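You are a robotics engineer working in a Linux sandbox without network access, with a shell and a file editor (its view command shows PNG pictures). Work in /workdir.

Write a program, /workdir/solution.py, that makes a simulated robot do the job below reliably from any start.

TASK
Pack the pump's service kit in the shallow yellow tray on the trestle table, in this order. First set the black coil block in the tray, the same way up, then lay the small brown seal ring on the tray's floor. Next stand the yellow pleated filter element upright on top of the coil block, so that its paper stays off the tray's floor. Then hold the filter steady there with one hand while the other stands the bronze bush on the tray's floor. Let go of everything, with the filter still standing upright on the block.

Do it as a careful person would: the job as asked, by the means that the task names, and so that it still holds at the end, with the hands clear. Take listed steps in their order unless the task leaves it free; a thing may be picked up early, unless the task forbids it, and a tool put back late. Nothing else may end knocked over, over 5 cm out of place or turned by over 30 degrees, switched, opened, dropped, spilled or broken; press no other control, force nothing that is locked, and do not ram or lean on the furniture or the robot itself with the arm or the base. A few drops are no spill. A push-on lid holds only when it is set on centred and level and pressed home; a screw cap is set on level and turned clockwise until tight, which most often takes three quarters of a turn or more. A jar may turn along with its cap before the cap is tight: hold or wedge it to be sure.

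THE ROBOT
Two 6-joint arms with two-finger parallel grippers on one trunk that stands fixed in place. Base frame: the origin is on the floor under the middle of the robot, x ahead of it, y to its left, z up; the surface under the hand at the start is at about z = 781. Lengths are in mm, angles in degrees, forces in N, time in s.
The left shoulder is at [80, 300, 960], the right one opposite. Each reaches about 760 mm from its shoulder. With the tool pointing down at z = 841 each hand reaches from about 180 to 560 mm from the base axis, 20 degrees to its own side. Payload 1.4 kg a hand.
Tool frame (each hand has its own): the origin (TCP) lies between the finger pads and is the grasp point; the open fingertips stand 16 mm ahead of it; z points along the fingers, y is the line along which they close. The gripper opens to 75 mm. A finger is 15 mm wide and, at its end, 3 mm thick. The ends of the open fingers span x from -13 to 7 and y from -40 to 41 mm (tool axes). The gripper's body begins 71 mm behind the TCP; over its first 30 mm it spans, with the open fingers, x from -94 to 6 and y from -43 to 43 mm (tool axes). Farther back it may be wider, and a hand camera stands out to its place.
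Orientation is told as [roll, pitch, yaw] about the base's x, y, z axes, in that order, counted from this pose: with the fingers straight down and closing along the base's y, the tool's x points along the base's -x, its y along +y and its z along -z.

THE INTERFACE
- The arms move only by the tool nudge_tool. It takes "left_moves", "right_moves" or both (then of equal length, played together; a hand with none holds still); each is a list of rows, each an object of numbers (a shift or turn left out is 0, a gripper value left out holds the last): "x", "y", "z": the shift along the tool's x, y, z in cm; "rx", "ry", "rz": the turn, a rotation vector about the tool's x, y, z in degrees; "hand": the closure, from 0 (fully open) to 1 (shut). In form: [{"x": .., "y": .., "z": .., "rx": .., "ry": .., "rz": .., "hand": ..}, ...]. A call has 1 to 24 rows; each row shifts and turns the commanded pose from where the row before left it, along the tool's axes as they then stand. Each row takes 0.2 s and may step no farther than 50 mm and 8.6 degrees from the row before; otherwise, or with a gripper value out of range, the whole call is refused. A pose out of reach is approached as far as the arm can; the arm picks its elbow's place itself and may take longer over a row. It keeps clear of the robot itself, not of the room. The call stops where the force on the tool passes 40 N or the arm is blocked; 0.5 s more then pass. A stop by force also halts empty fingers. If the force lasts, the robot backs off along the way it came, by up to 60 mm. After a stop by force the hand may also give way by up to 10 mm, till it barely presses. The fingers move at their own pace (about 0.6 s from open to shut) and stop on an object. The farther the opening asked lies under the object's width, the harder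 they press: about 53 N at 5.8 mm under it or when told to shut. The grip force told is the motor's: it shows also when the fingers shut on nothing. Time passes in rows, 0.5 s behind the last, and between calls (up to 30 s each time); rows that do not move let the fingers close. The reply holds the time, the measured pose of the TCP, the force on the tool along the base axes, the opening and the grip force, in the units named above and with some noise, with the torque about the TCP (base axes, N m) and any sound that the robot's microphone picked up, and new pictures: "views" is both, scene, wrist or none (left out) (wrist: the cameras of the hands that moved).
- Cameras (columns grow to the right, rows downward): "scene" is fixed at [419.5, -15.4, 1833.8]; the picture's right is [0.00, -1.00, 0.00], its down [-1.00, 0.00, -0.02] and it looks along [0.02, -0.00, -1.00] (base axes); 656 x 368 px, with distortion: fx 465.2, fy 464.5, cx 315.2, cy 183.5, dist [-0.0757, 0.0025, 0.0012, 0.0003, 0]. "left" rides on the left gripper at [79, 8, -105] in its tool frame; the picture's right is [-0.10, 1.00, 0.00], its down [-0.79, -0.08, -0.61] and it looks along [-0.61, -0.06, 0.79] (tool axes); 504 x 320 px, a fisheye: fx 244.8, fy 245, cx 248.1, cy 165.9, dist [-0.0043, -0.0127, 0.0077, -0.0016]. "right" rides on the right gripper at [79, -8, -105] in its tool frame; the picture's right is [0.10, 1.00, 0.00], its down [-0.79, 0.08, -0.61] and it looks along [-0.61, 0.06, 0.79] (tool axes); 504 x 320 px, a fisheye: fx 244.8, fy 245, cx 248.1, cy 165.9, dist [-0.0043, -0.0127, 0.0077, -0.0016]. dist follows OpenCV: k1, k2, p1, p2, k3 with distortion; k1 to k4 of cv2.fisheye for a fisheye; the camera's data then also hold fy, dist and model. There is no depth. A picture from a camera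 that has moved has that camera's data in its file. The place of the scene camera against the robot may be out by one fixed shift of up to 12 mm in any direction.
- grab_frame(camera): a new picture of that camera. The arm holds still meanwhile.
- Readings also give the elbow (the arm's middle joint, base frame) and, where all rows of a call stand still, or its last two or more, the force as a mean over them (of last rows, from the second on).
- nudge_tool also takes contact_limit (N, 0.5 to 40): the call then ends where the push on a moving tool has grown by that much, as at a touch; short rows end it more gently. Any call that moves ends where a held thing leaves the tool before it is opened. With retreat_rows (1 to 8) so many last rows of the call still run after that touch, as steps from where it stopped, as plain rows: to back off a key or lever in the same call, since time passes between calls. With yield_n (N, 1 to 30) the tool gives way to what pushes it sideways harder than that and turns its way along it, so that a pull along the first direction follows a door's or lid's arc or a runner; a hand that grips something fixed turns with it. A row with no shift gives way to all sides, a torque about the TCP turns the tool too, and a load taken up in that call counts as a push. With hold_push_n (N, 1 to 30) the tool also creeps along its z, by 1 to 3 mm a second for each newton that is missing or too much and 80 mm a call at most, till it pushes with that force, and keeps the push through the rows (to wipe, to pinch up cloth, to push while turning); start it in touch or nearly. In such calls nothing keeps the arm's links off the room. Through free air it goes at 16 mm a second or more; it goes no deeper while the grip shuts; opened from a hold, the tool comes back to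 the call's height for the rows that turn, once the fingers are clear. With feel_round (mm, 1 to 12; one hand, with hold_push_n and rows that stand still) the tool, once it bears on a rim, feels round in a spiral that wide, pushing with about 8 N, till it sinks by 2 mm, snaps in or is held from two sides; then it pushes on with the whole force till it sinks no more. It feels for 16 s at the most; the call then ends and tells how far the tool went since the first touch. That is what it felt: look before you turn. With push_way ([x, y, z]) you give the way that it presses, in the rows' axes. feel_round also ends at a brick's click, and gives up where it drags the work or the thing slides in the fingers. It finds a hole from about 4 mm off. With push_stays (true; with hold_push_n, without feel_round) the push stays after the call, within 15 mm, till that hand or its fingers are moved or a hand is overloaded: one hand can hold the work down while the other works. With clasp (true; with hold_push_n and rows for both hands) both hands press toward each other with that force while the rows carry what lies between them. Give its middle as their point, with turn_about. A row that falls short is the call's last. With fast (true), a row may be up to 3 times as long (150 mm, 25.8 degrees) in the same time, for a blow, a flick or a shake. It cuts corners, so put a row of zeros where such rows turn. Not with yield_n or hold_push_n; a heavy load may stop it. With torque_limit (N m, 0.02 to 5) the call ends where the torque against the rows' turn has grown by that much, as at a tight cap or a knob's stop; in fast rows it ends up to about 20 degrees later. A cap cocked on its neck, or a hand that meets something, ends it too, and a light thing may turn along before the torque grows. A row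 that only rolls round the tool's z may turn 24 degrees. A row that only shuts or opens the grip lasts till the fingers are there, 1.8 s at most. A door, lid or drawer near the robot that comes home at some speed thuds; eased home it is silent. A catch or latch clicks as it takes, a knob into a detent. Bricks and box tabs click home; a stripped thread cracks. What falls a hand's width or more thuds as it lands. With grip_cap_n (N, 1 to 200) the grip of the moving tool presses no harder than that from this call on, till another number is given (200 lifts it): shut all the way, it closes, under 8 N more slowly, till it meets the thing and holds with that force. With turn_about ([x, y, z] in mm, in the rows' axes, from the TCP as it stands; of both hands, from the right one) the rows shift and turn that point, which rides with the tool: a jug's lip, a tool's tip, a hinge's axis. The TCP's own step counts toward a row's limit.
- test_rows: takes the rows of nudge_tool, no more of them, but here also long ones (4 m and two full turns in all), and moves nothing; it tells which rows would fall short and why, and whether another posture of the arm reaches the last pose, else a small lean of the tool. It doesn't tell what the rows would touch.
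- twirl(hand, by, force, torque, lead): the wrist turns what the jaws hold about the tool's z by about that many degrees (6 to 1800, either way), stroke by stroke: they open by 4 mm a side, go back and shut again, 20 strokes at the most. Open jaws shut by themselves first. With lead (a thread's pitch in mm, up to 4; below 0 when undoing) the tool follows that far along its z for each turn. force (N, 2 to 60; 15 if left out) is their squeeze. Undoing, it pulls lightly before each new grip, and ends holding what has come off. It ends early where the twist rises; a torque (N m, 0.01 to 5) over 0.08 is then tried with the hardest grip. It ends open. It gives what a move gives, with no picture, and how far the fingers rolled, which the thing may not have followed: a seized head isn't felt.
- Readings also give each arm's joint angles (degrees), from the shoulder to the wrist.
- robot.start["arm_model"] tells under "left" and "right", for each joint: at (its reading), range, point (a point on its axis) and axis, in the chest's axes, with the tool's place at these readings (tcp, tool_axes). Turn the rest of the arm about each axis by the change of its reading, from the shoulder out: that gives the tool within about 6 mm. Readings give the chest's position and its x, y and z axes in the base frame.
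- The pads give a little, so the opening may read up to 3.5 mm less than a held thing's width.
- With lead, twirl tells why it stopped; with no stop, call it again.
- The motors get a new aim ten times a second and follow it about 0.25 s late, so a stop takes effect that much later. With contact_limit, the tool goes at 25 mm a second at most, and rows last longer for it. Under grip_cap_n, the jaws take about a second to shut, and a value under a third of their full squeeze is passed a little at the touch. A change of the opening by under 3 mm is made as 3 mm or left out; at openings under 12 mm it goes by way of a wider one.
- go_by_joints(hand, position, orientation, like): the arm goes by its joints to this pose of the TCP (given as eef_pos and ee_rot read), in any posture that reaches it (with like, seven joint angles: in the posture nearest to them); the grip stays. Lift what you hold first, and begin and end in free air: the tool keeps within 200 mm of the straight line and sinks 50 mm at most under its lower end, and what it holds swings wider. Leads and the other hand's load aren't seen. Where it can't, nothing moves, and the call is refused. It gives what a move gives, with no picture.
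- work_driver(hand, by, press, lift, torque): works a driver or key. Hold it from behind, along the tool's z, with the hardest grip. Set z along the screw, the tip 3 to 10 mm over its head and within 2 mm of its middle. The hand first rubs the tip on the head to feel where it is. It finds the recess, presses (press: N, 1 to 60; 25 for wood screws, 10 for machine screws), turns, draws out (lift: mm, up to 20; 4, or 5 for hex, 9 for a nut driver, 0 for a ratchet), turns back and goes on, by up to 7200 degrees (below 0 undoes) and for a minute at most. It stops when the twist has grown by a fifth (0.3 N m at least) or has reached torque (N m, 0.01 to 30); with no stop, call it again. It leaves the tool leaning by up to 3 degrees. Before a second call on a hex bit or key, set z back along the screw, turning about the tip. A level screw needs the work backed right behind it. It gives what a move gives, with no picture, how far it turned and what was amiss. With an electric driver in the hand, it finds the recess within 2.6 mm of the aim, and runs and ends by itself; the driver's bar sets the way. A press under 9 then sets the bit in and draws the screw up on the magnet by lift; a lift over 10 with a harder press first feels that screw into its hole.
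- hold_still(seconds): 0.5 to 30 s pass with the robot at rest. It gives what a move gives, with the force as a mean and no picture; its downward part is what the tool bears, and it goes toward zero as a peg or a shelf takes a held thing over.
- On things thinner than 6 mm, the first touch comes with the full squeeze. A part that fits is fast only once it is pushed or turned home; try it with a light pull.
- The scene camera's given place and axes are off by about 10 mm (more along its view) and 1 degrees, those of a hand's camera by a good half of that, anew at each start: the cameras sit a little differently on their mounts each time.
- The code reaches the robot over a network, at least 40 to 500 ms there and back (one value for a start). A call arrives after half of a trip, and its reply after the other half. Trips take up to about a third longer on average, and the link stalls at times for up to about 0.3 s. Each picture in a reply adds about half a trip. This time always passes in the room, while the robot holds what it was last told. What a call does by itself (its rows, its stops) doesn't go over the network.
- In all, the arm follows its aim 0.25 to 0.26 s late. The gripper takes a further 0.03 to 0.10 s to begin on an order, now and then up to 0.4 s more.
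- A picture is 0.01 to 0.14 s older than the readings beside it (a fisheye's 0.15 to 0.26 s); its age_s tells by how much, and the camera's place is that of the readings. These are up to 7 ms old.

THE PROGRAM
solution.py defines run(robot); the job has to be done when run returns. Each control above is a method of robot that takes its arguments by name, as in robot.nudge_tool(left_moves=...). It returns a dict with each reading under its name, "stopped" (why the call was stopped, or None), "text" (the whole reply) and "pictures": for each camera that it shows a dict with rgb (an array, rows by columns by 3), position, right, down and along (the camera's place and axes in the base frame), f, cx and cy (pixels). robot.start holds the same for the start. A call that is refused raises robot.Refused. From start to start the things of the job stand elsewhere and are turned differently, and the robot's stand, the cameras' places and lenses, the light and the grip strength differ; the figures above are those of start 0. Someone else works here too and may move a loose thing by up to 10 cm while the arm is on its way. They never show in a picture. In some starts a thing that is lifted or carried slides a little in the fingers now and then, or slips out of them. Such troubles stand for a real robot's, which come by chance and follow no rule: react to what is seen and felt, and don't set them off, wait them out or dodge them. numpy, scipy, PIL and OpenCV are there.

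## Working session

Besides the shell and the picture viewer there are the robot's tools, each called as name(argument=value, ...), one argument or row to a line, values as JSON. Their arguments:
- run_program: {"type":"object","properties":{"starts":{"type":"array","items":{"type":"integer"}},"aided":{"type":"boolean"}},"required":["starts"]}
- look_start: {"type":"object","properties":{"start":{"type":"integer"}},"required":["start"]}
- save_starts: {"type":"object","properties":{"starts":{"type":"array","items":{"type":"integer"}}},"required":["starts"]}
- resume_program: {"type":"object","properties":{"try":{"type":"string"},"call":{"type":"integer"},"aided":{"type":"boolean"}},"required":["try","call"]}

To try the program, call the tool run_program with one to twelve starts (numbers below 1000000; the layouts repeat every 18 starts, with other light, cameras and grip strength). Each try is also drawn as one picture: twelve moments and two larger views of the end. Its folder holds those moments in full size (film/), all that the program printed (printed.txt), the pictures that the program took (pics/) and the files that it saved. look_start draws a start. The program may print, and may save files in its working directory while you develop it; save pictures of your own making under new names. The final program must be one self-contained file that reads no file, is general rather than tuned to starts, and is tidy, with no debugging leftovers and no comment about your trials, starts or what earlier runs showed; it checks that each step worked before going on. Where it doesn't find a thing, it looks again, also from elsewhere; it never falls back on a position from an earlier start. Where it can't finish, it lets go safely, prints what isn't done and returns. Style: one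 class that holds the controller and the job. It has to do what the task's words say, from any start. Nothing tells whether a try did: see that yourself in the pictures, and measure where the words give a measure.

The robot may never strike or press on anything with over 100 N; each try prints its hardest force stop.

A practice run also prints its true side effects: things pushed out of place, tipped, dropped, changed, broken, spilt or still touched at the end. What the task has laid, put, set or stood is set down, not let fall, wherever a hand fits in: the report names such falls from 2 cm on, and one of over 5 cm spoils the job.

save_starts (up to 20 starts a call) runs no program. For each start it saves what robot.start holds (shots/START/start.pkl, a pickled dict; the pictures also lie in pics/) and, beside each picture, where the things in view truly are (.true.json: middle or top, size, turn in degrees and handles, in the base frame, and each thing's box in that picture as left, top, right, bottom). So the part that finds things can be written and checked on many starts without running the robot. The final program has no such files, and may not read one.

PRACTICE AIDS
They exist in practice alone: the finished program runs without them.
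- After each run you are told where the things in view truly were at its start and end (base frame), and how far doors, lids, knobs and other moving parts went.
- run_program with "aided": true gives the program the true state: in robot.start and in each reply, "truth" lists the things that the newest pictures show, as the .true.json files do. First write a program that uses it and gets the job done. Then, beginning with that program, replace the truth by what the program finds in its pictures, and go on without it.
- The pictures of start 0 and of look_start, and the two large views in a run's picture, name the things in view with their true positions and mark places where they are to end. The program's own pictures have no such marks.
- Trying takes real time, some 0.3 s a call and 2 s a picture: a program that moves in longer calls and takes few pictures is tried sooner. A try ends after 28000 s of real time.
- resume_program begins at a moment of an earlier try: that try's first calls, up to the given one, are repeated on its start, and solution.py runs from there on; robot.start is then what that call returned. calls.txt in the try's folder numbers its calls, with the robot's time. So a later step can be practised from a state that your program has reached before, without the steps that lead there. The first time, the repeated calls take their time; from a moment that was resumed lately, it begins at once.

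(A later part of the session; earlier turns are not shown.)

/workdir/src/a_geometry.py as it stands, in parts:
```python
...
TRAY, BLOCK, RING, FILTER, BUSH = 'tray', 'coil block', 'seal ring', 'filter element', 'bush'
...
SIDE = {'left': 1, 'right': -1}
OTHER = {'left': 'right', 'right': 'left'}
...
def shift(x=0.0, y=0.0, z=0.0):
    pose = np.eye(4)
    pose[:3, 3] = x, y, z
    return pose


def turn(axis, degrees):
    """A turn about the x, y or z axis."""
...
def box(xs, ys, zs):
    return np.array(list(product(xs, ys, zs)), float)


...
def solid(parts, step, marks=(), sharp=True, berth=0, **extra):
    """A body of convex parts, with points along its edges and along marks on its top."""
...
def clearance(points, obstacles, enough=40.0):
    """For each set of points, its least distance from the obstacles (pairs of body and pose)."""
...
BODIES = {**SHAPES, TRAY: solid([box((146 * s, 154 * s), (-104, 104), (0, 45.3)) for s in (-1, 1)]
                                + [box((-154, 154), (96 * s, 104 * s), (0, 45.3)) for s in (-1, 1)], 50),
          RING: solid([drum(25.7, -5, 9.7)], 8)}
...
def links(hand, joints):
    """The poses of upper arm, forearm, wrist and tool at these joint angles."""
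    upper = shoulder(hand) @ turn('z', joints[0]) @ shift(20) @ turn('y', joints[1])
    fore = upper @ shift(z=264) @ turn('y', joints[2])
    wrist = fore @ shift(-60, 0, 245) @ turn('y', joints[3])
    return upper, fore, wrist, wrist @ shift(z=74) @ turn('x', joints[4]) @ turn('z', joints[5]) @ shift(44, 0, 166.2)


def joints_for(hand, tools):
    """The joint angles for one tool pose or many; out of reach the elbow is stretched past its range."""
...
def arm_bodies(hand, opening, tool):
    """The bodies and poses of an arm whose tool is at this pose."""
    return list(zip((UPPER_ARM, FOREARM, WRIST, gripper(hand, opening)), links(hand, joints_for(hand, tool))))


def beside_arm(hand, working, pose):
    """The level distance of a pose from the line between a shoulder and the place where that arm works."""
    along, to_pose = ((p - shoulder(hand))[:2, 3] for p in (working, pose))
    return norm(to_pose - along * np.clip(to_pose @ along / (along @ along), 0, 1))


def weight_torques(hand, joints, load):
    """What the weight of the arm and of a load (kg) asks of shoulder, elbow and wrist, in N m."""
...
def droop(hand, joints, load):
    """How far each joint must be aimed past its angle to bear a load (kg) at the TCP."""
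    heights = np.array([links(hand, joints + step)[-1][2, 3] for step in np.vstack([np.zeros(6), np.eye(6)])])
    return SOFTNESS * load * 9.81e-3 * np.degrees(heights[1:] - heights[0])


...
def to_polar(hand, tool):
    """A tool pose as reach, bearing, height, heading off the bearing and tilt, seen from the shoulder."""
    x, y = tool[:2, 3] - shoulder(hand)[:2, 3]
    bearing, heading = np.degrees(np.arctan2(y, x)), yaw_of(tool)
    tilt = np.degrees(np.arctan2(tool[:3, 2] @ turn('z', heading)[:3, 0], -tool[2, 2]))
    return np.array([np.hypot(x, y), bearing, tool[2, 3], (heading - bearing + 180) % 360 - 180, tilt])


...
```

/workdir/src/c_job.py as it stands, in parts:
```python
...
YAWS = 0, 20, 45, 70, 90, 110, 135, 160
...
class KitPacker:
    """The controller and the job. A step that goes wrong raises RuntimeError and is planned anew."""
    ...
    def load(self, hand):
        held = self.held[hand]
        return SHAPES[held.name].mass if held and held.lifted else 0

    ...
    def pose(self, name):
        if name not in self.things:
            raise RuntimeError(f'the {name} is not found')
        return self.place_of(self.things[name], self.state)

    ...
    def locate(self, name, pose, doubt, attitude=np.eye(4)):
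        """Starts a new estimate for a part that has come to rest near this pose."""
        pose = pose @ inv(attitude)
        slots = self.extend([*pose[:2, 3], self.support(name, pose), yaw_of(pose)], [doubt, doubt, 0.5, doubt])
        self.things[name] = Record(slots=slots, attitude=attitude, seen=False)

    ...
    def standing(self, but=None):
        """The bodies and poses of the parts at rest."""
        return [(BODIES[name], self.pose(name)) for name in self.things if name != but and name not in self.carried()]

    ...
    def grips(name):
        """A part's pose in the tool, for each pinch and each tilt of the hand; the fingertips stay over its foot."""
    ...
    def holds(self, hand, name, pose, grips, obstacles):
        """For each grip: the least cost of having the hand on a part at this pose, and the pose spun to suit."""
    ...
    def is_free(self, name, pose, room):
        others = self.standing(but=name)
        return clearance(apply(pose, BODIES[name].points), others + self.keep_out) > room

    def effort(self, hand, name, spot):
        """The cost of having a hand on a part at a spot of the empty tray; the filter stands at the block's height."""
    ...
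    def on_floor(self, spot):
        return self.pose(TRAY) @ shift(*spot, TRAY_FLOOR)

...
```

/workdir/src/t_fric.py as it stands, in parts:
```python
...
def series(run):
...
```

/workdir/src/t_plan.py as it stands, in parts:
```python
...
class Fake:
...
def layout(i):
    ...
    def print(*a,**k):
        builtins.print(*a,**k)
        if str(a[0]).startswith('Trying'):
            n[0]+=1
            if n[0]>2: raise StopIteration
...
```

```bash
cd /workdir/src; export OMP_NUM_THREADS=1; cat > t_dahl2.py <<'E'
import pickle,numpy as np
from scipy.optimize import least_squares
np.set_printoptions(precision=2,suppress=True,linewidth=220)
D=pickle.load(open('/tmp/fr.pkl','rb'))
def sim(q,z,aims,ec,q0,b):
    for a in aims:
        d=a-b-q-z
        if abs(d)<1e-9: continue
        s=np.sign(d); lo,hi=0,abs(d)+abs(z)+ec
        gap=ec-s*z
        x=max(0,abs(d)-max(gap,0))
        for _ in range(6):
            ex=np.exp(-x/q0); f=x+gap*(1-ex)-abs(d); x=max(0,x-f/max(1+gap*ex/q0,0.2))
        z=z+s*gap*(1-np.exp(-x/q0)); q=q+s*x
    return q
for k,v in D.items():
    pairs=[(a,o) for a,o in zip(v,v[1:]) if o['ff']<40 and a['ff']<40 and not o['kw'] and len(o['qs'])<11]
    if len(pairs)<20: continue
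    print(k,len(pairs))
    for j in range(5):
        def res(p,fix=None):
            r=[]
            for a,o in pairs:
                tau=o['tau'][j-1] if 1<=j<=3 else 0
                ec=abs(p[0]); b=p[2]
                r.append(sim(a['q'][j],a['e'][j]-b,o['qs'][1:,j],ec,fix or abs(p[1])+.005,b)-o['q'][j])
            return np.array(r)
        f=least_squares(res,[.5,.2,0],loss='soft_l1',f_scale=.2); g=least_squares(res,[.5,.2,0],args=(0.005,),loss='soft_l1',f_scale=.2)
        print('  J%d'%(j+1),f.x,'rms %.2f'%f.fun.std(),' coulomb',g.x[[0,2]],'rms %.2f'%g.fun.std())
E
time python t_dahl2.py
```

```text
('005_start7', 'left') 57
  J1 [-0.16  0.46  0.03] rms 0.07  coulomb [0.18 0.07] rms 0.08
  J2 [1.06 0.08 0.44] rms 0.44  coulomb [1.02 0.42] rms 0.44
  J3 [ 0.5   0.95 -0.46] rms 0.31  coulomb [ 0.45 -0.44] rms 0.33
  J4 [0.49 5.95 0.01] rms 0.50  coulomb [0.42 0.1 ] rms 0.79
  J5 [0.37 0.12 0.01] rms 0.17  coulomb [ 0.35 -0.02] rms 0.17
('005_start7', 'right') 99
  J1 [0.23 0.24 0.08] rms 0.07  coulomb [0.22 0.07] rms 0.07
  J2 [ 0.79  0.09 -0.28] rms 0.26  coulomb [ 0.76 -0.26] rms 0.26
  J3 [0.51 0.27 0.16] rms 0.29  coulomb [0.5  0.18] rms 0.30
  J4 [ 0.39  0.19 -0.18] rms 0.38  coulomb [ 0.38 -0.19] rms 0.38
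  J5 [0.32 0.16 0.09] rms 0.11  coulomb [0.31 0.06] rms 0.12
('006_start7', 'left') 51
  J1 [0.17 0.14 0.13] rms 0.08  coulomb [-0.13  0.12] rms 0.08
  J2 [ 0.85 -0.12  0.1 ] rms 0.29  coulomb [0.79 0.1 ] rms 0.30
  J3 [ 0.5   0.38 -0.52] rms 0.36  coulomb [ 0.42 -0.46] rms 0.38
  J4 [ 0.33 -0.12  0.13] rms 0.45  coulomb [0.32 0.12] rms 0.46
  J5 [0.38 0.08 0.07] rms 0.14  coulomb [0.37 0.07] rms 0.15
('006_start7', 'right') 85
  J1 [-0.21  0.14  0.01] rms 0.08  coulomb [-0.19 -0.01] rms 0.09
  J2 [0.78 0.08 0.13] rms 0.20  coulomb [0.77 0.13] rms 0.21
  J3 [ 0.48  0.41 -0.59] rms 0.35  coulomb [ 0.39 -0.59] rms 0.36
  J4 [0.37 0.35 0.17] rms 0.32  coulomb [0.3  0.13] rms 0.33
  J5 [0.33 0.18 0.06] rms 0.14  coulomb [0.27 0.07] rms 0.15
('006_start2', 'left') 40
  J1 [ 0.21 -0.03 -0.02] rms 0.07  coulomb [ 0.21 -0.03] rms 0.08
  J2 [ 0.78 -0.04  0.05] rms 0.32  coulomb [0.77 0.06] rms 0.33
  J3 [ 0.58 -0.06 -0.29] rms 0.42  coulomb [ 0.58 -0.29] rms 0.42
  J4 [ 0.44  0.03 -0.24] rms 0.52  coulomb [ 0.44 -0.24] rms 0.52
  J5 [0.47 0.2  0.29] rms 0.16  coulomb [0.36 0.2 ] rms 0.20
('006_start2', 'right') 76
  J1 [ 0.22  0.12 -0.01] rms 0.08  coulomb [ 0.19 -0.01] rms 0.09
  J2 [ 0.7   0.07 -0.37] rms 0.29  coulomb [ 0.67 -0.37] rms 0.29
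  J3 [0.55 0.85 0.5 ] rms 0.37  coulomb [0.48 0.48] rms 0.40
  J4 [ 0.31  0.2  -0.48] rms 0.38  coulomb [ 0.29 -0.49] rms 0.39
  J5 [ 0.51  0.18 -0.15] rms 0.13  coulomb [ 0.36 -0.08] rms 0.14
('006_start4', 'left') 117
  J1 [-0.13 -0.14 -0.  ] rms 0.08  coulomb [-0.11 -0.01] rms 0.09
  J2 [ 1.01  0.09 -0.27] rms 0.33  coulomb [ 1.02 -0.28] rms 0.33
  J3 [ 0.53  0.32 -0.2 ] rms 0.48  coulomb [ 0.47 -0.19] rms 0.49
  J4 [ 0.42  0.39 -0.09] rms 0.56  coulomb [ 0.37 -0.05] rms 0.57
  J5 [0.39 0.2  0.09] rms 0.15  coulomb [0.37 0.11] rms 0.17
('006_start0', 'left') 180
  J1 [0.26 0.31 0.03] rms 0.06  coulomb [0.2 0. ] rms 0.09
  J2 [ 0.99  0.12 -0.3 ] rms 0.50  coulomb [ 0.99 -0.3 ] rms 0.51
  J3 [ 0.39  0.1  -0.3 ] rms 0.63  coulomb [ 0.37 -0.29] rms 0.63
  J4 [ 0.42 15.64 -0.28] rms 0.77  coulomb [ 0.84 -0.8 ] rms 0.89
  J5 [0.3  0.11 0.08] rms 0.14  coulomb [0.23 0.13] rms 0.15
('006_start0', 'right') 321
  J1 [ 0.22  0.29 -0.16] rms 0.07  coulomb [ 0.2  -0.17] rms 0.09
  J2 [ 1.01  0.16 -0.28] rms 0.33  coulomb [ 0.98 -0.29] rms 0.34
  J3 [0.49 0.31 0.07] rms 0.42  coulomb [0.46 0.07] rms 0.43
  J4 [ 0.63  6.39 -0.38] rms 0.51  coulomb [ 0.44 -0.48] rms 0.58
  J5 [ 0.42  0.37 -0.21] rms 0.16  coulomb [ 0.29 -0.17] rms 0.18
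real	0m20.535s
user	0m20.476s
sys	0m0.052s
```

```bash
cd /workdir/src; export OMP_NUM_THREADS=1; cat > t_load.py <<'E'
import pickle
exec(open('a_geometry.py').read())
np.set_printoptions(precision=2,suppress=True,linewidth=220)
D=pickle.load(open('/tmp/fr.pkl','rb'))
for k,v in D.items():
    L=[o for o in v if o['ff']>40 and o['op']>55 and links(k[1],o['q'])[-1][2,3]>845]
    U=[o for o in v if o['ff']<5]
    print(k,len(L),len(U))
    for j in (1,2,3):
        out=[]
        for name,S,m in (('free',U,0),('block',L,1.1)):
            S=[o for o in S if abs(o['dq'][j])>.4]
            if len(S)<4: continue
            e=np.array([o['e'][j]-droop(k[1],o['q'],m)[j] for o in S]); s=np.sign([o['dq'][j] for o in S]); t=np.array([weight_torques(k[1],o['q'],m)[j-1] for o in S])
            if (s>0).any() and (s<0).any(): out.append('%s up %.2f(%.2f) down %.2f(%.2f) tau %.1f n%d'%(name,e[s<0].mean(),e[s<0].std(),e[s>0].mean(),e[s>0].std(),t.mean(),len(S)))
        print('   J%d'%(j+1),' | '.join(out))
E
python t_load.py
```

```text
('005_start7', 'left') 0 51
   J2 free up -0.37(0.39) down 0.84(0.28) tau 7.7 n28
   J3 free up -0.67(0.42) down 0.13(0.40) tau 4.6 n33
   J4 free up -0.11(0.39) down 0.31(0.36) tau 0.7 n35
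('005_start7', 'right') 5 100
   J2 free up -0.70(0.43) down 0.48(0.21) tau 7.5 n52 | block up -1.48(0.00) down 0.28(0.28) tau 14.9 n4
   J3 free up -0.36(0.41) down 0.51(0.35) tau 4.4 n58 | block up -0.24(0.00) down 0.03(0.38) tau 7.4 n4
   J4 free up -0.35(0.34) down 0.26(0.28) tau 0.4 n64 | block up -0.34(0.55) down 1.52(0.00) tau 0.7 n4
('006_start7', 'left') 0 43
   J2 free up -0.26(0.53) down 0.98(0.28) tau 8.3 n29
   J3 free up -0.86(0.47) down -0.02(0.30) tau 4.5 n37
   J4 free up 0.11(0.37) down 0.38(0.46) tau 0.4 n36
('006_start7', 'right') 6 76
   J2 free up -0.32(0.34) down 0.87(0.26) tau 7.8 n42
   J3 free up -0.87(0.43) down -0.10(0.36) tau 4.5 n59 | block up -1.31(0.38) down -0.49(0.30) tau 7.7 n6
   J4 free up -0.09(0.30) down 0.49(0.32) tau 0.4 n57 | block up -0.16(0.30) down 0.84(0.00) tau 0.9 n4
('006_start2', 'left') 0 32
   J2 free up -0.31(0.36) down 0.83(0.25) tau 8.1 n23
   J3 free up -0.55(0.38) down 0.38(0.30) tau 4.5 n26
   J4 free up -0.37(0.25) down 0.21(0.37) tau 0.4 n25
('006_start2', 'right') 5 71
   J2 free up -0.60(0.46) down 0.36(0.39) tau 7.4 n36 | block up -1.60(0.16) down 0.28(0.05) tau 12.4 n4
   J3 free up 0.12(0.58) down 0.76(0.52) tau 4.4 n52
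   J4 free up -0.55(0.47) down -0.14(0.24) tau 0.3 n53
('006_start4', 'left') 11 95
   J2 free up -0.34(0.62) down 0.73(0.31) tau 7.7 n57 | block up -1.74(0.50) down -0.07(0.67) tau 16.2 n6
   J3 free up -0.59(0.51) down 0.17(0.38) tau 4.6 n74 | block up -0.01(1.04) down 1.37(0.00) tau 8.4 n8
   J4 free up 0.01(0.34) down 0.24(0.34) tau 0.6 n71 | block up -0.27(0.00) down 0.28(0.51) tau 1.5 n7
('006_start4', 'right') 0 25
   J2 free up -0.31(0.44) down 0.52(0.39) tau 6.0 n17
   J3 free up -0.39(0.62) down 0.56(0.47) tau 4.5 n20
   J4 free up -0.27(0.40) down 0.13(0.38) tau 0.4 n19
('006_start0', 'left') 0 113
   J2 free up -0.36(0.33) down 0.82(0.14) tau 7.3 n68
   J3 free up -0.50(0.32) down 0.17(0.29) tau 4.3 n83
   J4 free up -0.25(0.47) down 0.17(0.26) tau 0.7 n72
('006_start0', 'right') 3 260
   J2 free up -0.40(0.47) down 0.66(0.32) tau 8.1 n141
   J3 free up -0.20(0.65) down 0.44(0.39) tau 4.7 n198
   J4 free up -0.67(0.43) down -0.02(0.53) tau 0.6 n193
```

```bash
cd /workdir/src; export OMP_NUM_THREADS=1; python - <<'E'
import pickle
s=pickle.load(open('../shots/0/start.pkl','rb'))
m=s['arm_model']['left']
print(m if not isinstance(m,dict) else {k:v for k,v in m.items()})
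E
grep -n "does not get" -B22 ../runs/006_start0/out.txt | head -75 | cut -c1-170
```

```text
{'at': [0.27, 26.57, 0.0, 92.59, 61.49, 90.38, -0.3], 'range': [[-148.0, 173.0], [-88.0, 118.0], [0.0, 0.0], [2.0, 175.0], [-88.0, 88.0], [2.0, 178.0], [-118.0, 118.0]], 'point': [[60.0, 300.0, -40.9], [80.0, 299.9, 0.0], [80.0, 299.9, 0.0], [198.1, 299.3, 236.1], [441.3, 298.2, 169.2], [479.9, 298.0, 94.7], [440.0, 298.5, 59.9]], 'axis': [[0.0, 0.0, -1.0], [0.0047, 1.0, 0.0], [0.0, 0.0, 0.0], [0.0047, 1.0, 0.0], [0.0047, 1.0, 0.0], [0.9999, -0.0047, -0.0114], [0.0113, -0.0067, 0.9999]], 'slides': [False, False, False, False, False, False, False], 'tcp': [394.5, 299.8, -70.6], 'tool_axes': [[-0.9999, 0.0099, 0.0114], [0.01, 0.9999, 0.0066], [-0.0113, 0.0067, -0.9999]]}
416-      in hand: change [ 0.3 -0.   0.7] [-0.1 -1.   0. ] err[9.9 7.  0.5] TILT 1 tilt 0.3
417-    #186 look left want []: tray 0.73, filt 0.71, coil 0.44  (1.2s)
418-SET DOWN left
419-      TRUTH moved bush [615.0, 119.0, 815.0] -> [615.0, 121.0, 867.0] tilt 1
420-    #187 t409 l 6 rows [616.1 128.1 865.8] F [-0.7 -0.2 -4.9] op 34.8 31.5  
421-         miss [0.2 1.9 0.3] [-0.4 -0.1 -0.1]
422-      TRUTH moved bush [615.0, 121.0, 867.0] -> [506.0, -203.0, 873.0] tilt 1
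423-    #188 t414 l 19 rows [ 509.8 -189.3  873.8] F [-7.2  7.4 -1.8] op 34.8 30.9  
424-         miss [ 1.5 -2.4  6.6] [ 0.1 -0.5 -0.1]
425-      TRUTH moved bush [506.0, -203.0, 873.0] -> [518.0, -216.0, 837.0] tilt 1
426-    #189 t416 l 6 rows [ 522.  -203.2  837.1] F [-6.1  6.4  0.4] op 34.8 31.0  
427-         miss [ 0.5 -1.7  9.8] [-0.2 -0.4  0.2]
428-    #190 look scene want []: tray 0.92, seal 0.69, coil 0.63, filt 0.57  (1.7s)
429-      TRUTH moved bush [518.0, -216.0, 837.0] -> [516.0, -214.0, 824.0] tilt 1
430-    #191 t420 l 4 rows [ 522.6 -200.2  824.2] F [ 1.5 -1.8  0.2] op 34.8 31.4  
431-         miss [ 1.2  1.5 -3.5] [-0.4 -0.1 -0.1]
432-    #192 t422 l 4 rows [ 520.3 -202.5  823. ] F [-3.1  3.2 -0.5] op 34.8 31.3  
433-         miss [-1.  -1.  -4.8] [0.3 0.4 0.1]
434-    #193 t423 l 4 rows [ 521.5 -200.3  820.1] F [ 1.3 -1.4 -1.9] op 34.8 30.8  
435-         miss [ 0.2  1.2 -7.7] [-0.3  0.6  0. ]
436-    #194 t425 l 4 rows [ 519.8 -200.1  819.9] F [ 3.  -2.8 -3.2] op 34.8 31.4  
437-         miss [-1.5  1.4 -7.9] [-0.2  0.6  0. ]
438:PRINT Trying again: the left arm does not get to its pose.
--
761-    #340 t751 l 4 rows [445.1  18.5 834.4] F [-0.7 -0.3 -2.7] op 51.6 0.0  
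762-         miss [-1.2 -0.2 -2.4] [ 0.1  0.4 -0.1]
763-    #341 look left want ['bush']: tray 0.76, bush 0.66, filt 0.51, coil 0.38  (3.0s)
764-        bush [501.6 -21.4 780.8]  err[9.6 5.6 0. ]
765-    #342 t756 l 6 rows [470.1   2.1 815.1] F [-5.3  2.9  1.8] op 51.6 0.0  
766-         miss [-0.1 -0.2 -1.9] [-0.1  0.3 -0.2]
767-    #343 look left want ['bush']: tray 0.74, bush 0.56, coil 0.50  (3.2s)
768-        bush [501.8 -21.5 780.9]  err[9.8 5.5 0.2]
769-    #344 t761 l 4 rows [472.6   0.9 817.3] F [ 0.5 -0.7 -2.4] op 51.6 0.0  
770-         miss [ 1.9 -1.3 -0.2] [ 0.1 -0.6 -0. ]
771-    #345 t762 l 4 rows [473.    2.6 817.6] F [ 1.5 -2.  -2.6] op 51.6 0.1  
772-         miss [2.3 0.4 0.1] [-0.1 -0.5  0.2]
773-    #346 t764 l 4 rows [470.3   2.7 816.2] F [ 2.  -1.4 -2.5] op 51.6 0.1  
774-         miss [-0.3  0.4 -1.5] [-0.3  0.3  0. ]
775-    #347 t766 l 7 rows [488.9 -12.5 792.8] F [-4.   3.3  2. ] op 51.6 0.0  
776-         miss [-4.7  1.8 -5. ] [ 0.1  1.  -0.1]
777-    #348 t767 l 4 rows [496.6 -16.7 798.6] F [-3.4  2.1  1.5] op 51.6 0.0  
778-         miss [ 2.6 -2.2  1.1] [-0.  -0.6 -0.2]
779-    #349 t769 l 4 rows [489.  -11.1 790.4] F [ 2.9 -2.2 -0.6] op 51.6 0.0  
780-         miss [-4.7  3.2 -7.3] [ 0.   0.8 -0. ]
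781-    #350 t770 l 4 rows [488.8 -10.6 790.3] F [ 0.5 -0.5 -2.3] op 51.6 0.0  
782-         miss [-4.8  3.7 -7.6] [ 0.   1.3 -0.1]
783:PRINT Trying again: the left arm does not get to its pose.
--
966-         miss [0.5 0.1 1.7] [ 0.  -0.2 -0. ]
967-      TRUTH moved bush [490.0, -25.0, 869.0] -> [507.0, -201.0, 874.0] tilt 0
968-    #434 t976 l 12 rows [ 510.5 -188.1  876.3] F [-7.2  7.5 -1.4] op 34.6 31.3  
969-         miss [ 0.2 -0.9  6.6] [-0.1 -0.4  0.1]
970-      TRUTH moved bush [507.0, -201.0, 874.0] -> [517.0, -215.0, 829.0] tilt 1
971-    #435 t978 l 6 rows [ 522.6 -202.2  831.2] F [ 0.5 -0.3 -0.5] op 34.6 31.1  
972-         miss [-0.9 -0.6  1.2] [0.3 0.1 0.1]
973-    #436 look scene want []: tray 0.92, seal 0.65, coil 0.63, filt 0.60  (2.4s)
974-      in hand: change [-2.1  0.   0.1] [-0.  -0.7 -0. ] err[8.9 4.6 1.4] TILT 1 tilt 0.7
975-    #437 look left want []: tray 0.66, filt 0.59, coil 0.58  (2.0s)
976-      TRUTH moved bush [517.0, -215.0, 828.0] -> [522.0, -220.0, 834.0] tilt 0
977-    #438 t984 l 4 rows [ 522.3 -203.4  822.9] F [-3.2  3.6 -0.5] op 34.6 31.7  
978-         miss [-1.   1.1 -7.2] [0.  0.9 0.2]
979-      TRUTH moved bush [522.0, -220.0, 834.0] -> [515.0, -211.0, 814.0] tilt 2
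980-    #439 t986 l 4 rows [ 521.4 -201.8  818.3] F [ 2.6 -2.2 -3.5] op 34.6 31.5  
981-         miss [ -2.    2.9 -11.7] [-0.3  0.9 -0.1]
982-      TRUTH moved bush [515.0, -211.0, 814.0] -> [516.0, -215.0, 822.0] tilt 2
983-    #440 t988 l 6 rows [ 523.8 -206.6  827.2] F [-0.9  1.5 -0.9] op 34.6 31.6  
984-         miss [ 0.4 -2.  -2.7] [0.1 0.  0. ]
985-      TRUTH moved bush [516.0, -215.0, 822.0] -> [511.0, -209.0, 810.0] tilt 3
986-    #441 t989 l 4 rows [ 519.6 -201.7  819.1] F [ 3.9 -3.7 -3.7] op 34.6 31.8  
987-         miss [ -3.8   3.  -11. ] [ 0.1  1.  -0.1]
988:PRINT Trying again: the left arm does not get to its pose.
--
1491-    #666 look left want []: filt 0.55, tray 0.55, coil 0.52  (3.2s)
1492-      TRUTH moved bush [518.0, -213.0, 824.0] -> [517.0, -213.0, 816.0] tilt 2
1493-    #667 t1518 l 4 rows [ 521.3 -201.3  818.5] F [ 0.3 -0.3 -2.7] op 35.3 31.3  
```

View /workdir/runs/006_start0/film.png

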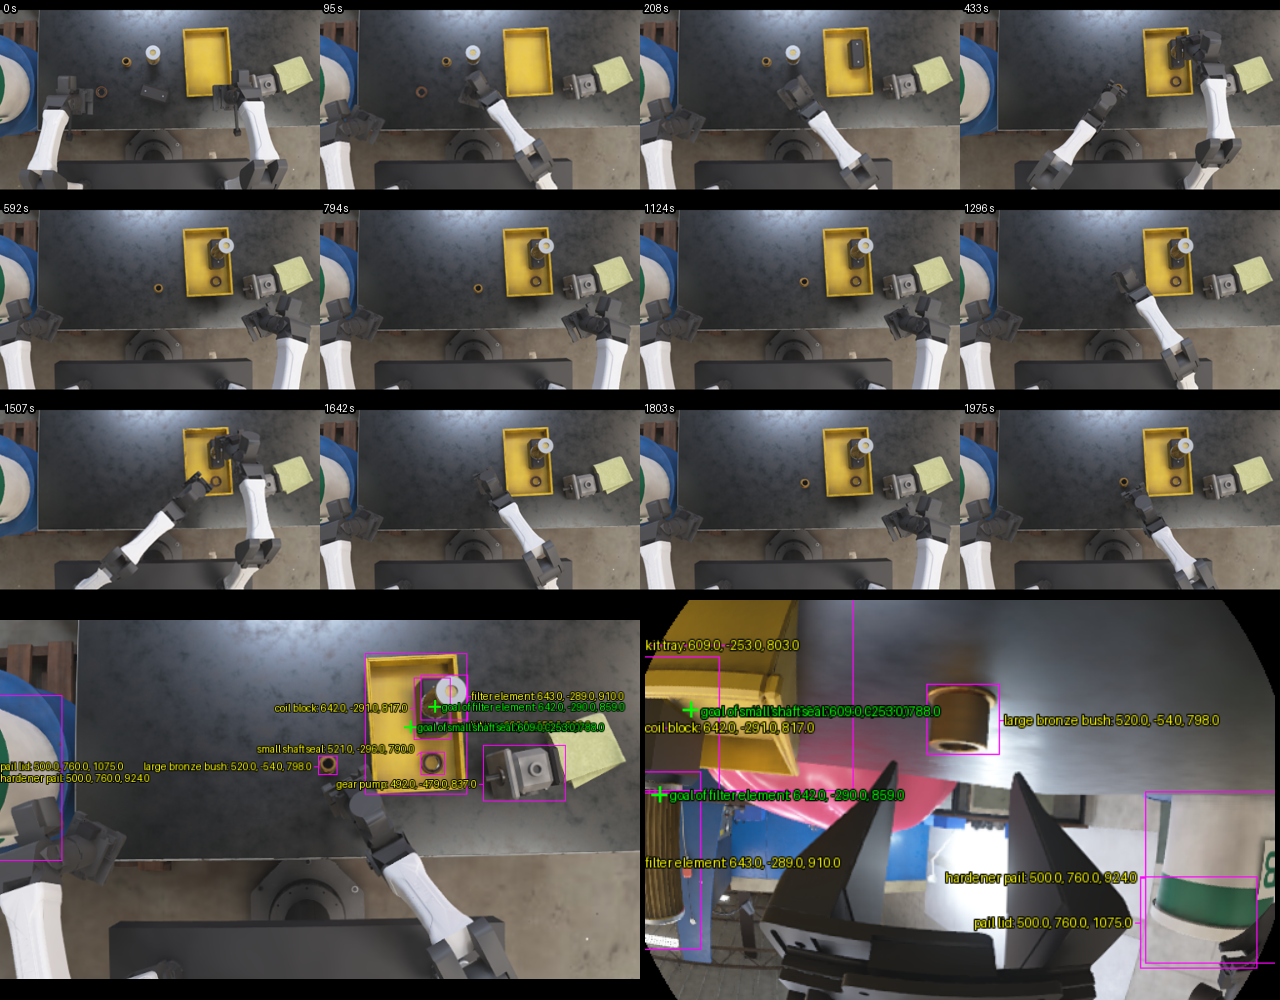

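```bash
cd /workdir/src; export OMP_NUM_THREADS=1; cat > /tmp/j.py <<'E'
import sys; sys.path.insert(0,'.')
from t_fric import *
for o in series(sys.argv[1]):
    if any(a<=o.n<=b for a,b in eval(sys.argv[2])):
        t=[t for t in o.r.get('truth',[]) if 'bush' in t['name']]
        print(o.n,o.h[0],len(o.qs)-1,'aim',o.qs[-1][:4],'q',o.q[:4],'read',np.array(o.r[o.h+'_joint angles'])[[1,3,4]],'tcp',np.array(o.r[o.h+'_eef_pos']),t and t[0]['centre'], 't%.1f'%o.r['time'])
E
python /tmp/j.py ../runs/006_start0 "[(186,195),(434,441),(344,350)]"
```

```text
187 l 6 aim [-16.62  40.31  84.81   1.21] q [-16.67  41.84  85.96   2.23] read [41.8 85.9  2.3] tcp [616.1 128.1 865.8] [615.0, 121.0, 867.0] t409.3
188 l 19 aim [-46.87  63.51  43.34  20.79] q [-46.73  63.55  43.98  22.19] read [63.6 43.9 22.2] tcp [ 509.8 -189.3  873.8] [506.0, -203.0, 873.0] t414.2
189 l 6 aim [-46.87  75.11  30.17  22.82] q [-46.91  74.78  30.04  25.03] read [74.8 29.9 25.1] tcp [ 522.  -203.2  837.1] [518.0, -216.0, 837.0] t416.0
191 l 4 aim [-46.58  75.07  32.17  21.2 ] q [-46.67  74.56  33.22  22.35] read [74.5 33.4 22.4] tcp [ 522.6 -200.2  824.2] [516.0, -214.0, 824.0] t420.0
192 l 4 aim [-46.88  75.2   31.06  22.22] q [-46.82  75.81  30.7   24.12] read [75.8 30.6 24.2] tcp [ 520.3 -202.5  823. ] [515.0, -215.0, 822.0] t421.9
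193 l 4 aim [-46.82  73.98  32.48  21.18] q [-46.75  75.79  31.25  23.79] read [75.6 31.6 23.6] tcp [ 521.5 -200.3  820.1] [516.0, -213.0, 819.0] t423.3
194 l 4 aim [-46.83  72.88  33.35  20.72] q [-46.83  74.9   33.09  22.84] read [74.7 33.4 22.7] tcp [ 519.8 -200.1  819.9] [515.0, -213.0, 818.0] t424.8
195 l 7 aim [-46.79  60.51  43.27  23.81] q [-46.76  62.55  43.54  24.95] read [62.5 43.5 25. ] tcp [ 505.9 -184.6  880.7] [502.0, -198.0, 879.0] t427.1
344 l 4 aim [-34.58  34.05 113.14 -19.04] q [-34.89  34.43 113.49 -19.08] read [ 34.4 113.5 -18.9] tcp [472.6   0.9 817.3] [492.0, -27.0, 798.0] t760.9
345 l 4 aim [-34.62  33.67 113.17 -18.07] q [-34.75  34.28 113.55 -18.88] read [ 34.3 113.5 -18.8] tcp [473.    2.6 817.6] [492.0, -27.0, 798.0] t762.3
346 l 4 aim [-35.1   33.43 113.14 -17.31] q [-35.03  34.2  113.44 -17.9 ] read [ 34.2 113.5 -18. ] tcp [470.3   2.7 816.2] [492.0, -27.0, 798.0] t763.7
347 l 7 aim [-35.06  42.69 105.34 -17.23] q [-35.09  41.61 106.25 -17.42] read [ 41.6 106.3 -17.5] tcp [488.9 -12.5 792.8] [492.0, -27.0, 798.0] t765.8
348 l 4 aim [-34.87  42.66 104.72 -18.53] q [-35.01  41.94 105.15 -18.27] read [ 41.9 105.2 -18.2] tcp [496.6 -16.7 798.6] [492.0, -27.0, 798.0] t767.2
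349 l 4 aim [-34.83  41.6  106.73 -17.82] q [-34.99  41.83 106.72 -18.31] read [ 41.8 106.8 -18.3] tcp [489.  -11.1 790.4] [492.0, -27.0, 798.0] t768.6
350 l 4 aim [-34.82  41.33 105.64 -17.28] q [-34.93  41.83 106.33 -17.43] read [ 41.8 106.3 -17.4] tcp [488.8 -10.6 790.3] [492.0, -27.0, 798.0] t770.5
434 l 12 aim [-46.63  62.39  45.62  18.96] q [-46.53  62.59  45.65  20.91] read [62.6 45.5 21.1] tcp [ 510.5 -188.1  876.3] [507.0, -201.0, 874.0] t975.7
435 l 6 aim [-46.57  73.99  32.62  20.75] q [-46.5   74.3   32.49  22.84] read [74.1 33.  22.6] tcp [ 522.6 -202.2  831.2] [517.0, -215.0, 829.0] t978.0
438 l 4 aim [-46.79  77.59  25.06  25.55] q [-46.61  79.86  22.16  29.22] read [79.7 22.5 29.1] tcp [ 522.3 -203.4  822.9] [522.0, -220.0, 834.0] t984.3
439 l 4 aim [-46.79  76.12  26.98  24.1 ] q [-46.64  77.75  27.49  25.99] read [77.6 27.8 25.9] tcp [ 521.4 -201.8  818.3] [515.0, -211.0, 814.0] t985.8
440 l 6 aim [-46.77  77.51  24.26  25.54] q [-46.69  80.53  20.37  29.42] read [80.2 21.  29.1] tcp [ 523.8 -206.6  827.2] [516.0, -215.0, 822.0] t987.8
441 l 4 aim [-46.69  75.5   27.71  24.06] q [-46.64  76.89  28.99  25.43] read [76.8 29.3 25.3] tcp [ 519.6 -201.7  819.1] [511.0, -209.0, 810.0] t989.2
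```

```bash
cd /workdir/src; export OMP_NUM_THREADS=1; cat > t_opt.py <<'E'
import sys
src=open('t_plan.py').read().split('for i in map')[0]; exec(src)
SP=list(product((-108,-99,-85,-60,-30,0,30,60,85,99,108),(-58,-49,-35,0,35,49,58)))
for i in map(int,sys.argv[1:]):
    s,tr=layout(i); K=KitPacker(Fake(s)); K.locate(TRAY,tr[TRAY],1); tray=K.pose(TRAY); sg=np.sign(tray[0,0])
    K.keep_out.append((solid([box((-260, 260), (-130*sg, -420*sg), (0, 120))], 500), tray))
    for holder in SIDE:
        helper=OTHER[holder]; K.things={TRAY:K.things[TRAY]}
        eb={p:K.effort(helper,BUSH,p) for p in SP}; ef={p:K.effort(holder,FILTER,p) for p in SP}
        blocks=[(p,y) for p in SP for y in YAWS if K.is_free(BLOCK,K.on_floor(p)@turn('z',y),10) and np.isfinite(ef[p])]
        cand=[]
        for p,y in blocks:
            B=K.on_floor(p)@turn('z',y)
            for q in SP:
                Q=K.on_floor(q); room=clearance(Q[None,:3,3]+(0,0,20),[(BODIES[BLOCK],B)],90.)
                if room>40 and np.isfinite(eb[q]):
                    gaps=np.array([beside_arm(holder,B,Q),beside_arm(helper,Q,B)])
                    cand.append((ef[p]+eb[q]+((np.maximum(0,(130,150)-gaps)/45)**2).sum()+((90-room)/35)**2,p,y,q))
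        res=[]
        for c,p,y,q in sorted(cand)[:40]:
            K.things={TRAY:K.things[TRAY]}; K.locate(BLOCK,K.on_floor(p)@turn('z',y),1); K.locate(FILTER,K.pose(BLOCK)@shift(z=65),1)
            g=K.grips(BUSH); cs,ps=K.holds(helper,BUSH,K.on_floor(q),g,K.standing()+K.keep_out)
            if np.isinf(cs.min()): continue
            tool=ps[cs.argmin()]@inv(g[cs.argmin()]); ob=K.standing(but=FILTER)+K.keep_out
            for T in (tool,shift(z=70)@tool,tool@shift(z=-70)): ob+=arm_bodies(helper,52,T)[1:]
            gf=K.grips(FILTER); cf,pf=K.holds(holder,FILTER,K.pose(FILTER),gf,ob); th=pf[cf.argmin()]@inv(gf[cf.argmin()])
            res.append((round(cs.min()+cf.min(),2),round(cs.min(),2),np.array(p)*sg,y,np.array(q)*sg,to_polar(helper,tool)[[0,3,4]],round(joints_for(helper,tool)[2]),to_polar(holder,th)[[0,3,4]],round(joints_for(holder,th)[2])))
        res.sort(key=lambda r:r[0]); print(i,'holder',holder,*(res[0] if res else ['none']),flush=True)
E
(python t_opt.py 0 3 11 5 > /tmp/a.txt 2>&1 &  python t_opt.py 1 8 12 17 > /tmp/b.txt 2>&1; wait; cat /tmp/a.txt /tmp/b.txt)
```

```text
0 holder left 3.24 0.95 [ 0. 49.] 0 [-85. -49.] [462. -30.  30.] 99 [743. -15.  82.] 42
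0 holder right 4.61 4.25 [  0. -49.] 0 [-85.  35.] [688. -15.  55.] 39 [550.  30.  38.] 62
3 holder left 1.49 0.09 [60. 49.] 0 [-85.  -0.] [388.   0.  20.] 111 [644. -45.  74.] 61
3 holder right 0.95 0.75 [ 60. -49.] 0 [-99.  35.] [535.  45.  30.] 65 [513.  15.  30.] 68
11 holder left 1.8 0.13 [60. 49.] 0 [-85. -35.] [452. -30.  20.] 89 [680. -30.  74.] 60
11 holder right 1.83 0.66 [ 60. -49.] 0 [-85.  35.] [568.  45.  38.] 60 [588.  30.  50.] 66
5 holder left 1.74 0.18 [60. 49.] 0 [-108.  -35.] [382. -15.  10.] 100 [670. -45.  82.] 57
5 holder right 1.37 0.79 [ 60. -49.] 0 [-85.  35.] [566. -30.  30.] 55 [542.  45.  44.] 64
1 holder left 1.41 0.27 [60. 49.] 0 [-108.  -35.] [400.   0.  10.] 95 [689. -15.  67.] 55
1 holder right 2.23 1.17 [ 60. -49.] 0 [-85.  35.] [621. -30.  44.] 52 [569.  45.  50.] 61
8 holder left 1.74 0.18 [60. 49.] 0 [-108.  -35.] [330. -15.  10.] 115 [673. -45.  82.] 55
8 holder right 1.13 0.74 [ 60. -49.] 0 [-85.  35.] [573. -45.  38.] 57 [491.  45.  38.] 77
12 holder left 0.75 0.2 [-60.  49.] 0 [85.  0.] [569. -15.  30.] 59 [595. -30.  50.] 63
12 holder right 0.75 0.39 [ 60. -49.] 0 [-85.  35.] [572.  15.  30.] 57 [524. -15.  30.] 63
17 holder left 1.78 0.56 [-0. 49.] 0 [-108.  -35.] [344. -30.   0.] 101 [653. -45.  74.] 56
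17 holder right 1.57 1.14 [ 60. -49.] 0 [-85.  35.] [602. -30.  38.] 51 [509.  45.  38.] 70
```

```bash
cd /workdir/src; export OMP_NUM_THREADS=1; cat > t_opt2.py <<'E'
import sys
src=open('t_plan.py').read().split('for i in map')[0]; exec(src)
s,tr=layout(0); K=KitPacker(Fake(s)); K.locate(TRAY,tr[TRAY],1); tray=K.pose(TRAY); sg=1
K.keep_out.append((solid([box((-260, 260), (-130*sg, -420*sg), (0, 120))], 500), tray))
holder,helper='left','right'
for p,y in eval(sys.argv[1]):
    res=[]
    for q in product((-108,-85,-40,0,40,85,108),(-58,-40,0,40)):
        K.things={TRAY:K.things[TRAY]}; K.locate(BLOCK,K.on_floor(p)@turn('z',y),1); K.locate(FILTER,K.pose(BLOCK)@shift(z=65),1)
        if not K.is_free(BUSH,K.on_floor(q),12): continue
        g=K.grips(BUSH); cs,ps=K.holds(helper,BUSH,K.on_floor(q),g,K.standing()+K.keep_out)
        if np.isinf(cs.min()): continue
        tool=ps[cs.argmin()]@inv(g[cs.argmin()]); ob=K.standing(but=FILTER)+K.keep_out
        for T in (tool,shift(z=70)@tool,tool@shift(z=-70)): ob+=arm_bodies(helper,52,T)[1:]
        gf=K.grips(FILTER); cf,pf=K.holds(holder,FILTER,K.pose(FILTER),gf,ob); th=pf[cf.argmin()]@inv(gf[cf.argmin()])
        res.append((round(cs.min()+cf.min(),2),round(cs.min(),2),q,to_polar(helper,tool)[[0,3,4]],round(joints_for(helper,tool)[2]),to_polar(holder,th)[[0,3,4]],round(joints_for(holder,th)[2])))
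    res.sort(key=lambda r:r[0])
    for r in res[:2]: print(p,y,*r,flush=True)
E
(python t_opt2.py "[((-60,49),0),((-30,49),0)]" > /tmp/a.txt 2>&1 &  python t_opt2.py "[((-99,15),90),((-70,30),135),((-70,30),45)]" > /tmp/b.txt 2>&1; wait; cat /tmp/a.txt /tmp/b.txt); grep -h "left the tool" -B3 -A3 ../runs/00[56]*/out.txt | cut -c1-260
```

```text
(-60, 49) 0 3.01 1.47 (0, -40) [547.  15.  30.] 70 [702. -30.  82.] 57
(-60, 49) 0 3.14 1.84 (40, -40) [587.  15.  30.] 48 [702. -15.  74.] 59
(-30, 49) 0 3.78 0.68 (-108, -40) [440. -15.  10.] 80 [722. -30.  82.] 43
(-30, 49) 0 3.83 1.84 (40, -40) [587.  15.  30.] 48 [722. -30.  82.] 43
(-99, 15) 90 4.22 1.84 (40, -40) [587.  15.  30.] 48 [703. -15.  82.] 67
(-99, 15) 90 6.4 3.43 (0, -58) [548.   0.  20.] 46 [703.   0.  82.] 71
(-70, 30) 135 4.86 2.5 (40, -40) [585.  15.  30.] 48 [710. -30.  82.] 52
(-70, 30) 135 4.95 3.14 (40, -58) [587.   0.  30.] 49 [710. -15.  82.] 64
(-70, 30) 45 4.2 1.84 (40, -40) [587.  15.  30.] 48 [710. -30.  82.] 52
(-70, 30) 45 4.95 3.14 (40, -58) [587.   0.  30.] 49 [710. -15.  82.] 64
    #251 look left want []: coil 0.65, tray 0.44  (0.5s)
SET DOWN left
      TRUTH moved bush [670.0, 51.0, 799.0] -> [663.0, 53.0, 798.0] tilt 0
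    #252 t576 l 10 rows [656.4  54.5 904.1] F [-6.   2.4 -1.1] op 5.2 0.1  STOP stopped in row 4 (left hand): the held thing left the tool; the commanded pose is now the measured one TEXT ["left joints allow a turn about the tool's z of: [120.0, -110.0]", 'sto
PRINT Trying again: the bush has left the fingers.
    #253 t578 l 3 rows [656.5  56.1 905.6] F [ 0.3 -0.3 -0.1] op 74.5 0.1   TEXT ["left joints allow a turn about the tool's z of: [120.0, -110.0]"]
    #254 t580 l 5 rows [632.3  65.6 922.3] F [ 8.2 -3.6  0.8] op 74.5 0.1   TEXT ["left joints allow a turn about the tool's z of: [120.0, -110.0]"]
--
    #155 look left want []: tray 0.83, bush 0.72  (0.7s)
SET DOWN left
      TRUTH moved filter element [649.0, 89.0, 858.0] -> [659.0, 77.0, 841.0] tilt 0
    #156 t363 l 7 rows [660.1  83.6 972. ] F [-6.3  2.1 -1.8] op 39.4 0.0  STOP stopped in row 5 (left hand): the held thing left the tool; the commanded pose is now the measured one
PRINT Trying again: the filter element has left the fingers.
    #157 t365 l 4 rows [659.4  83.8 983.3] F [-7.4  2.3 -2.6] op 6.8 0.1  
         miss [-0.6  0.1 -0.2] [ 0.  -0.1  0. ]
```

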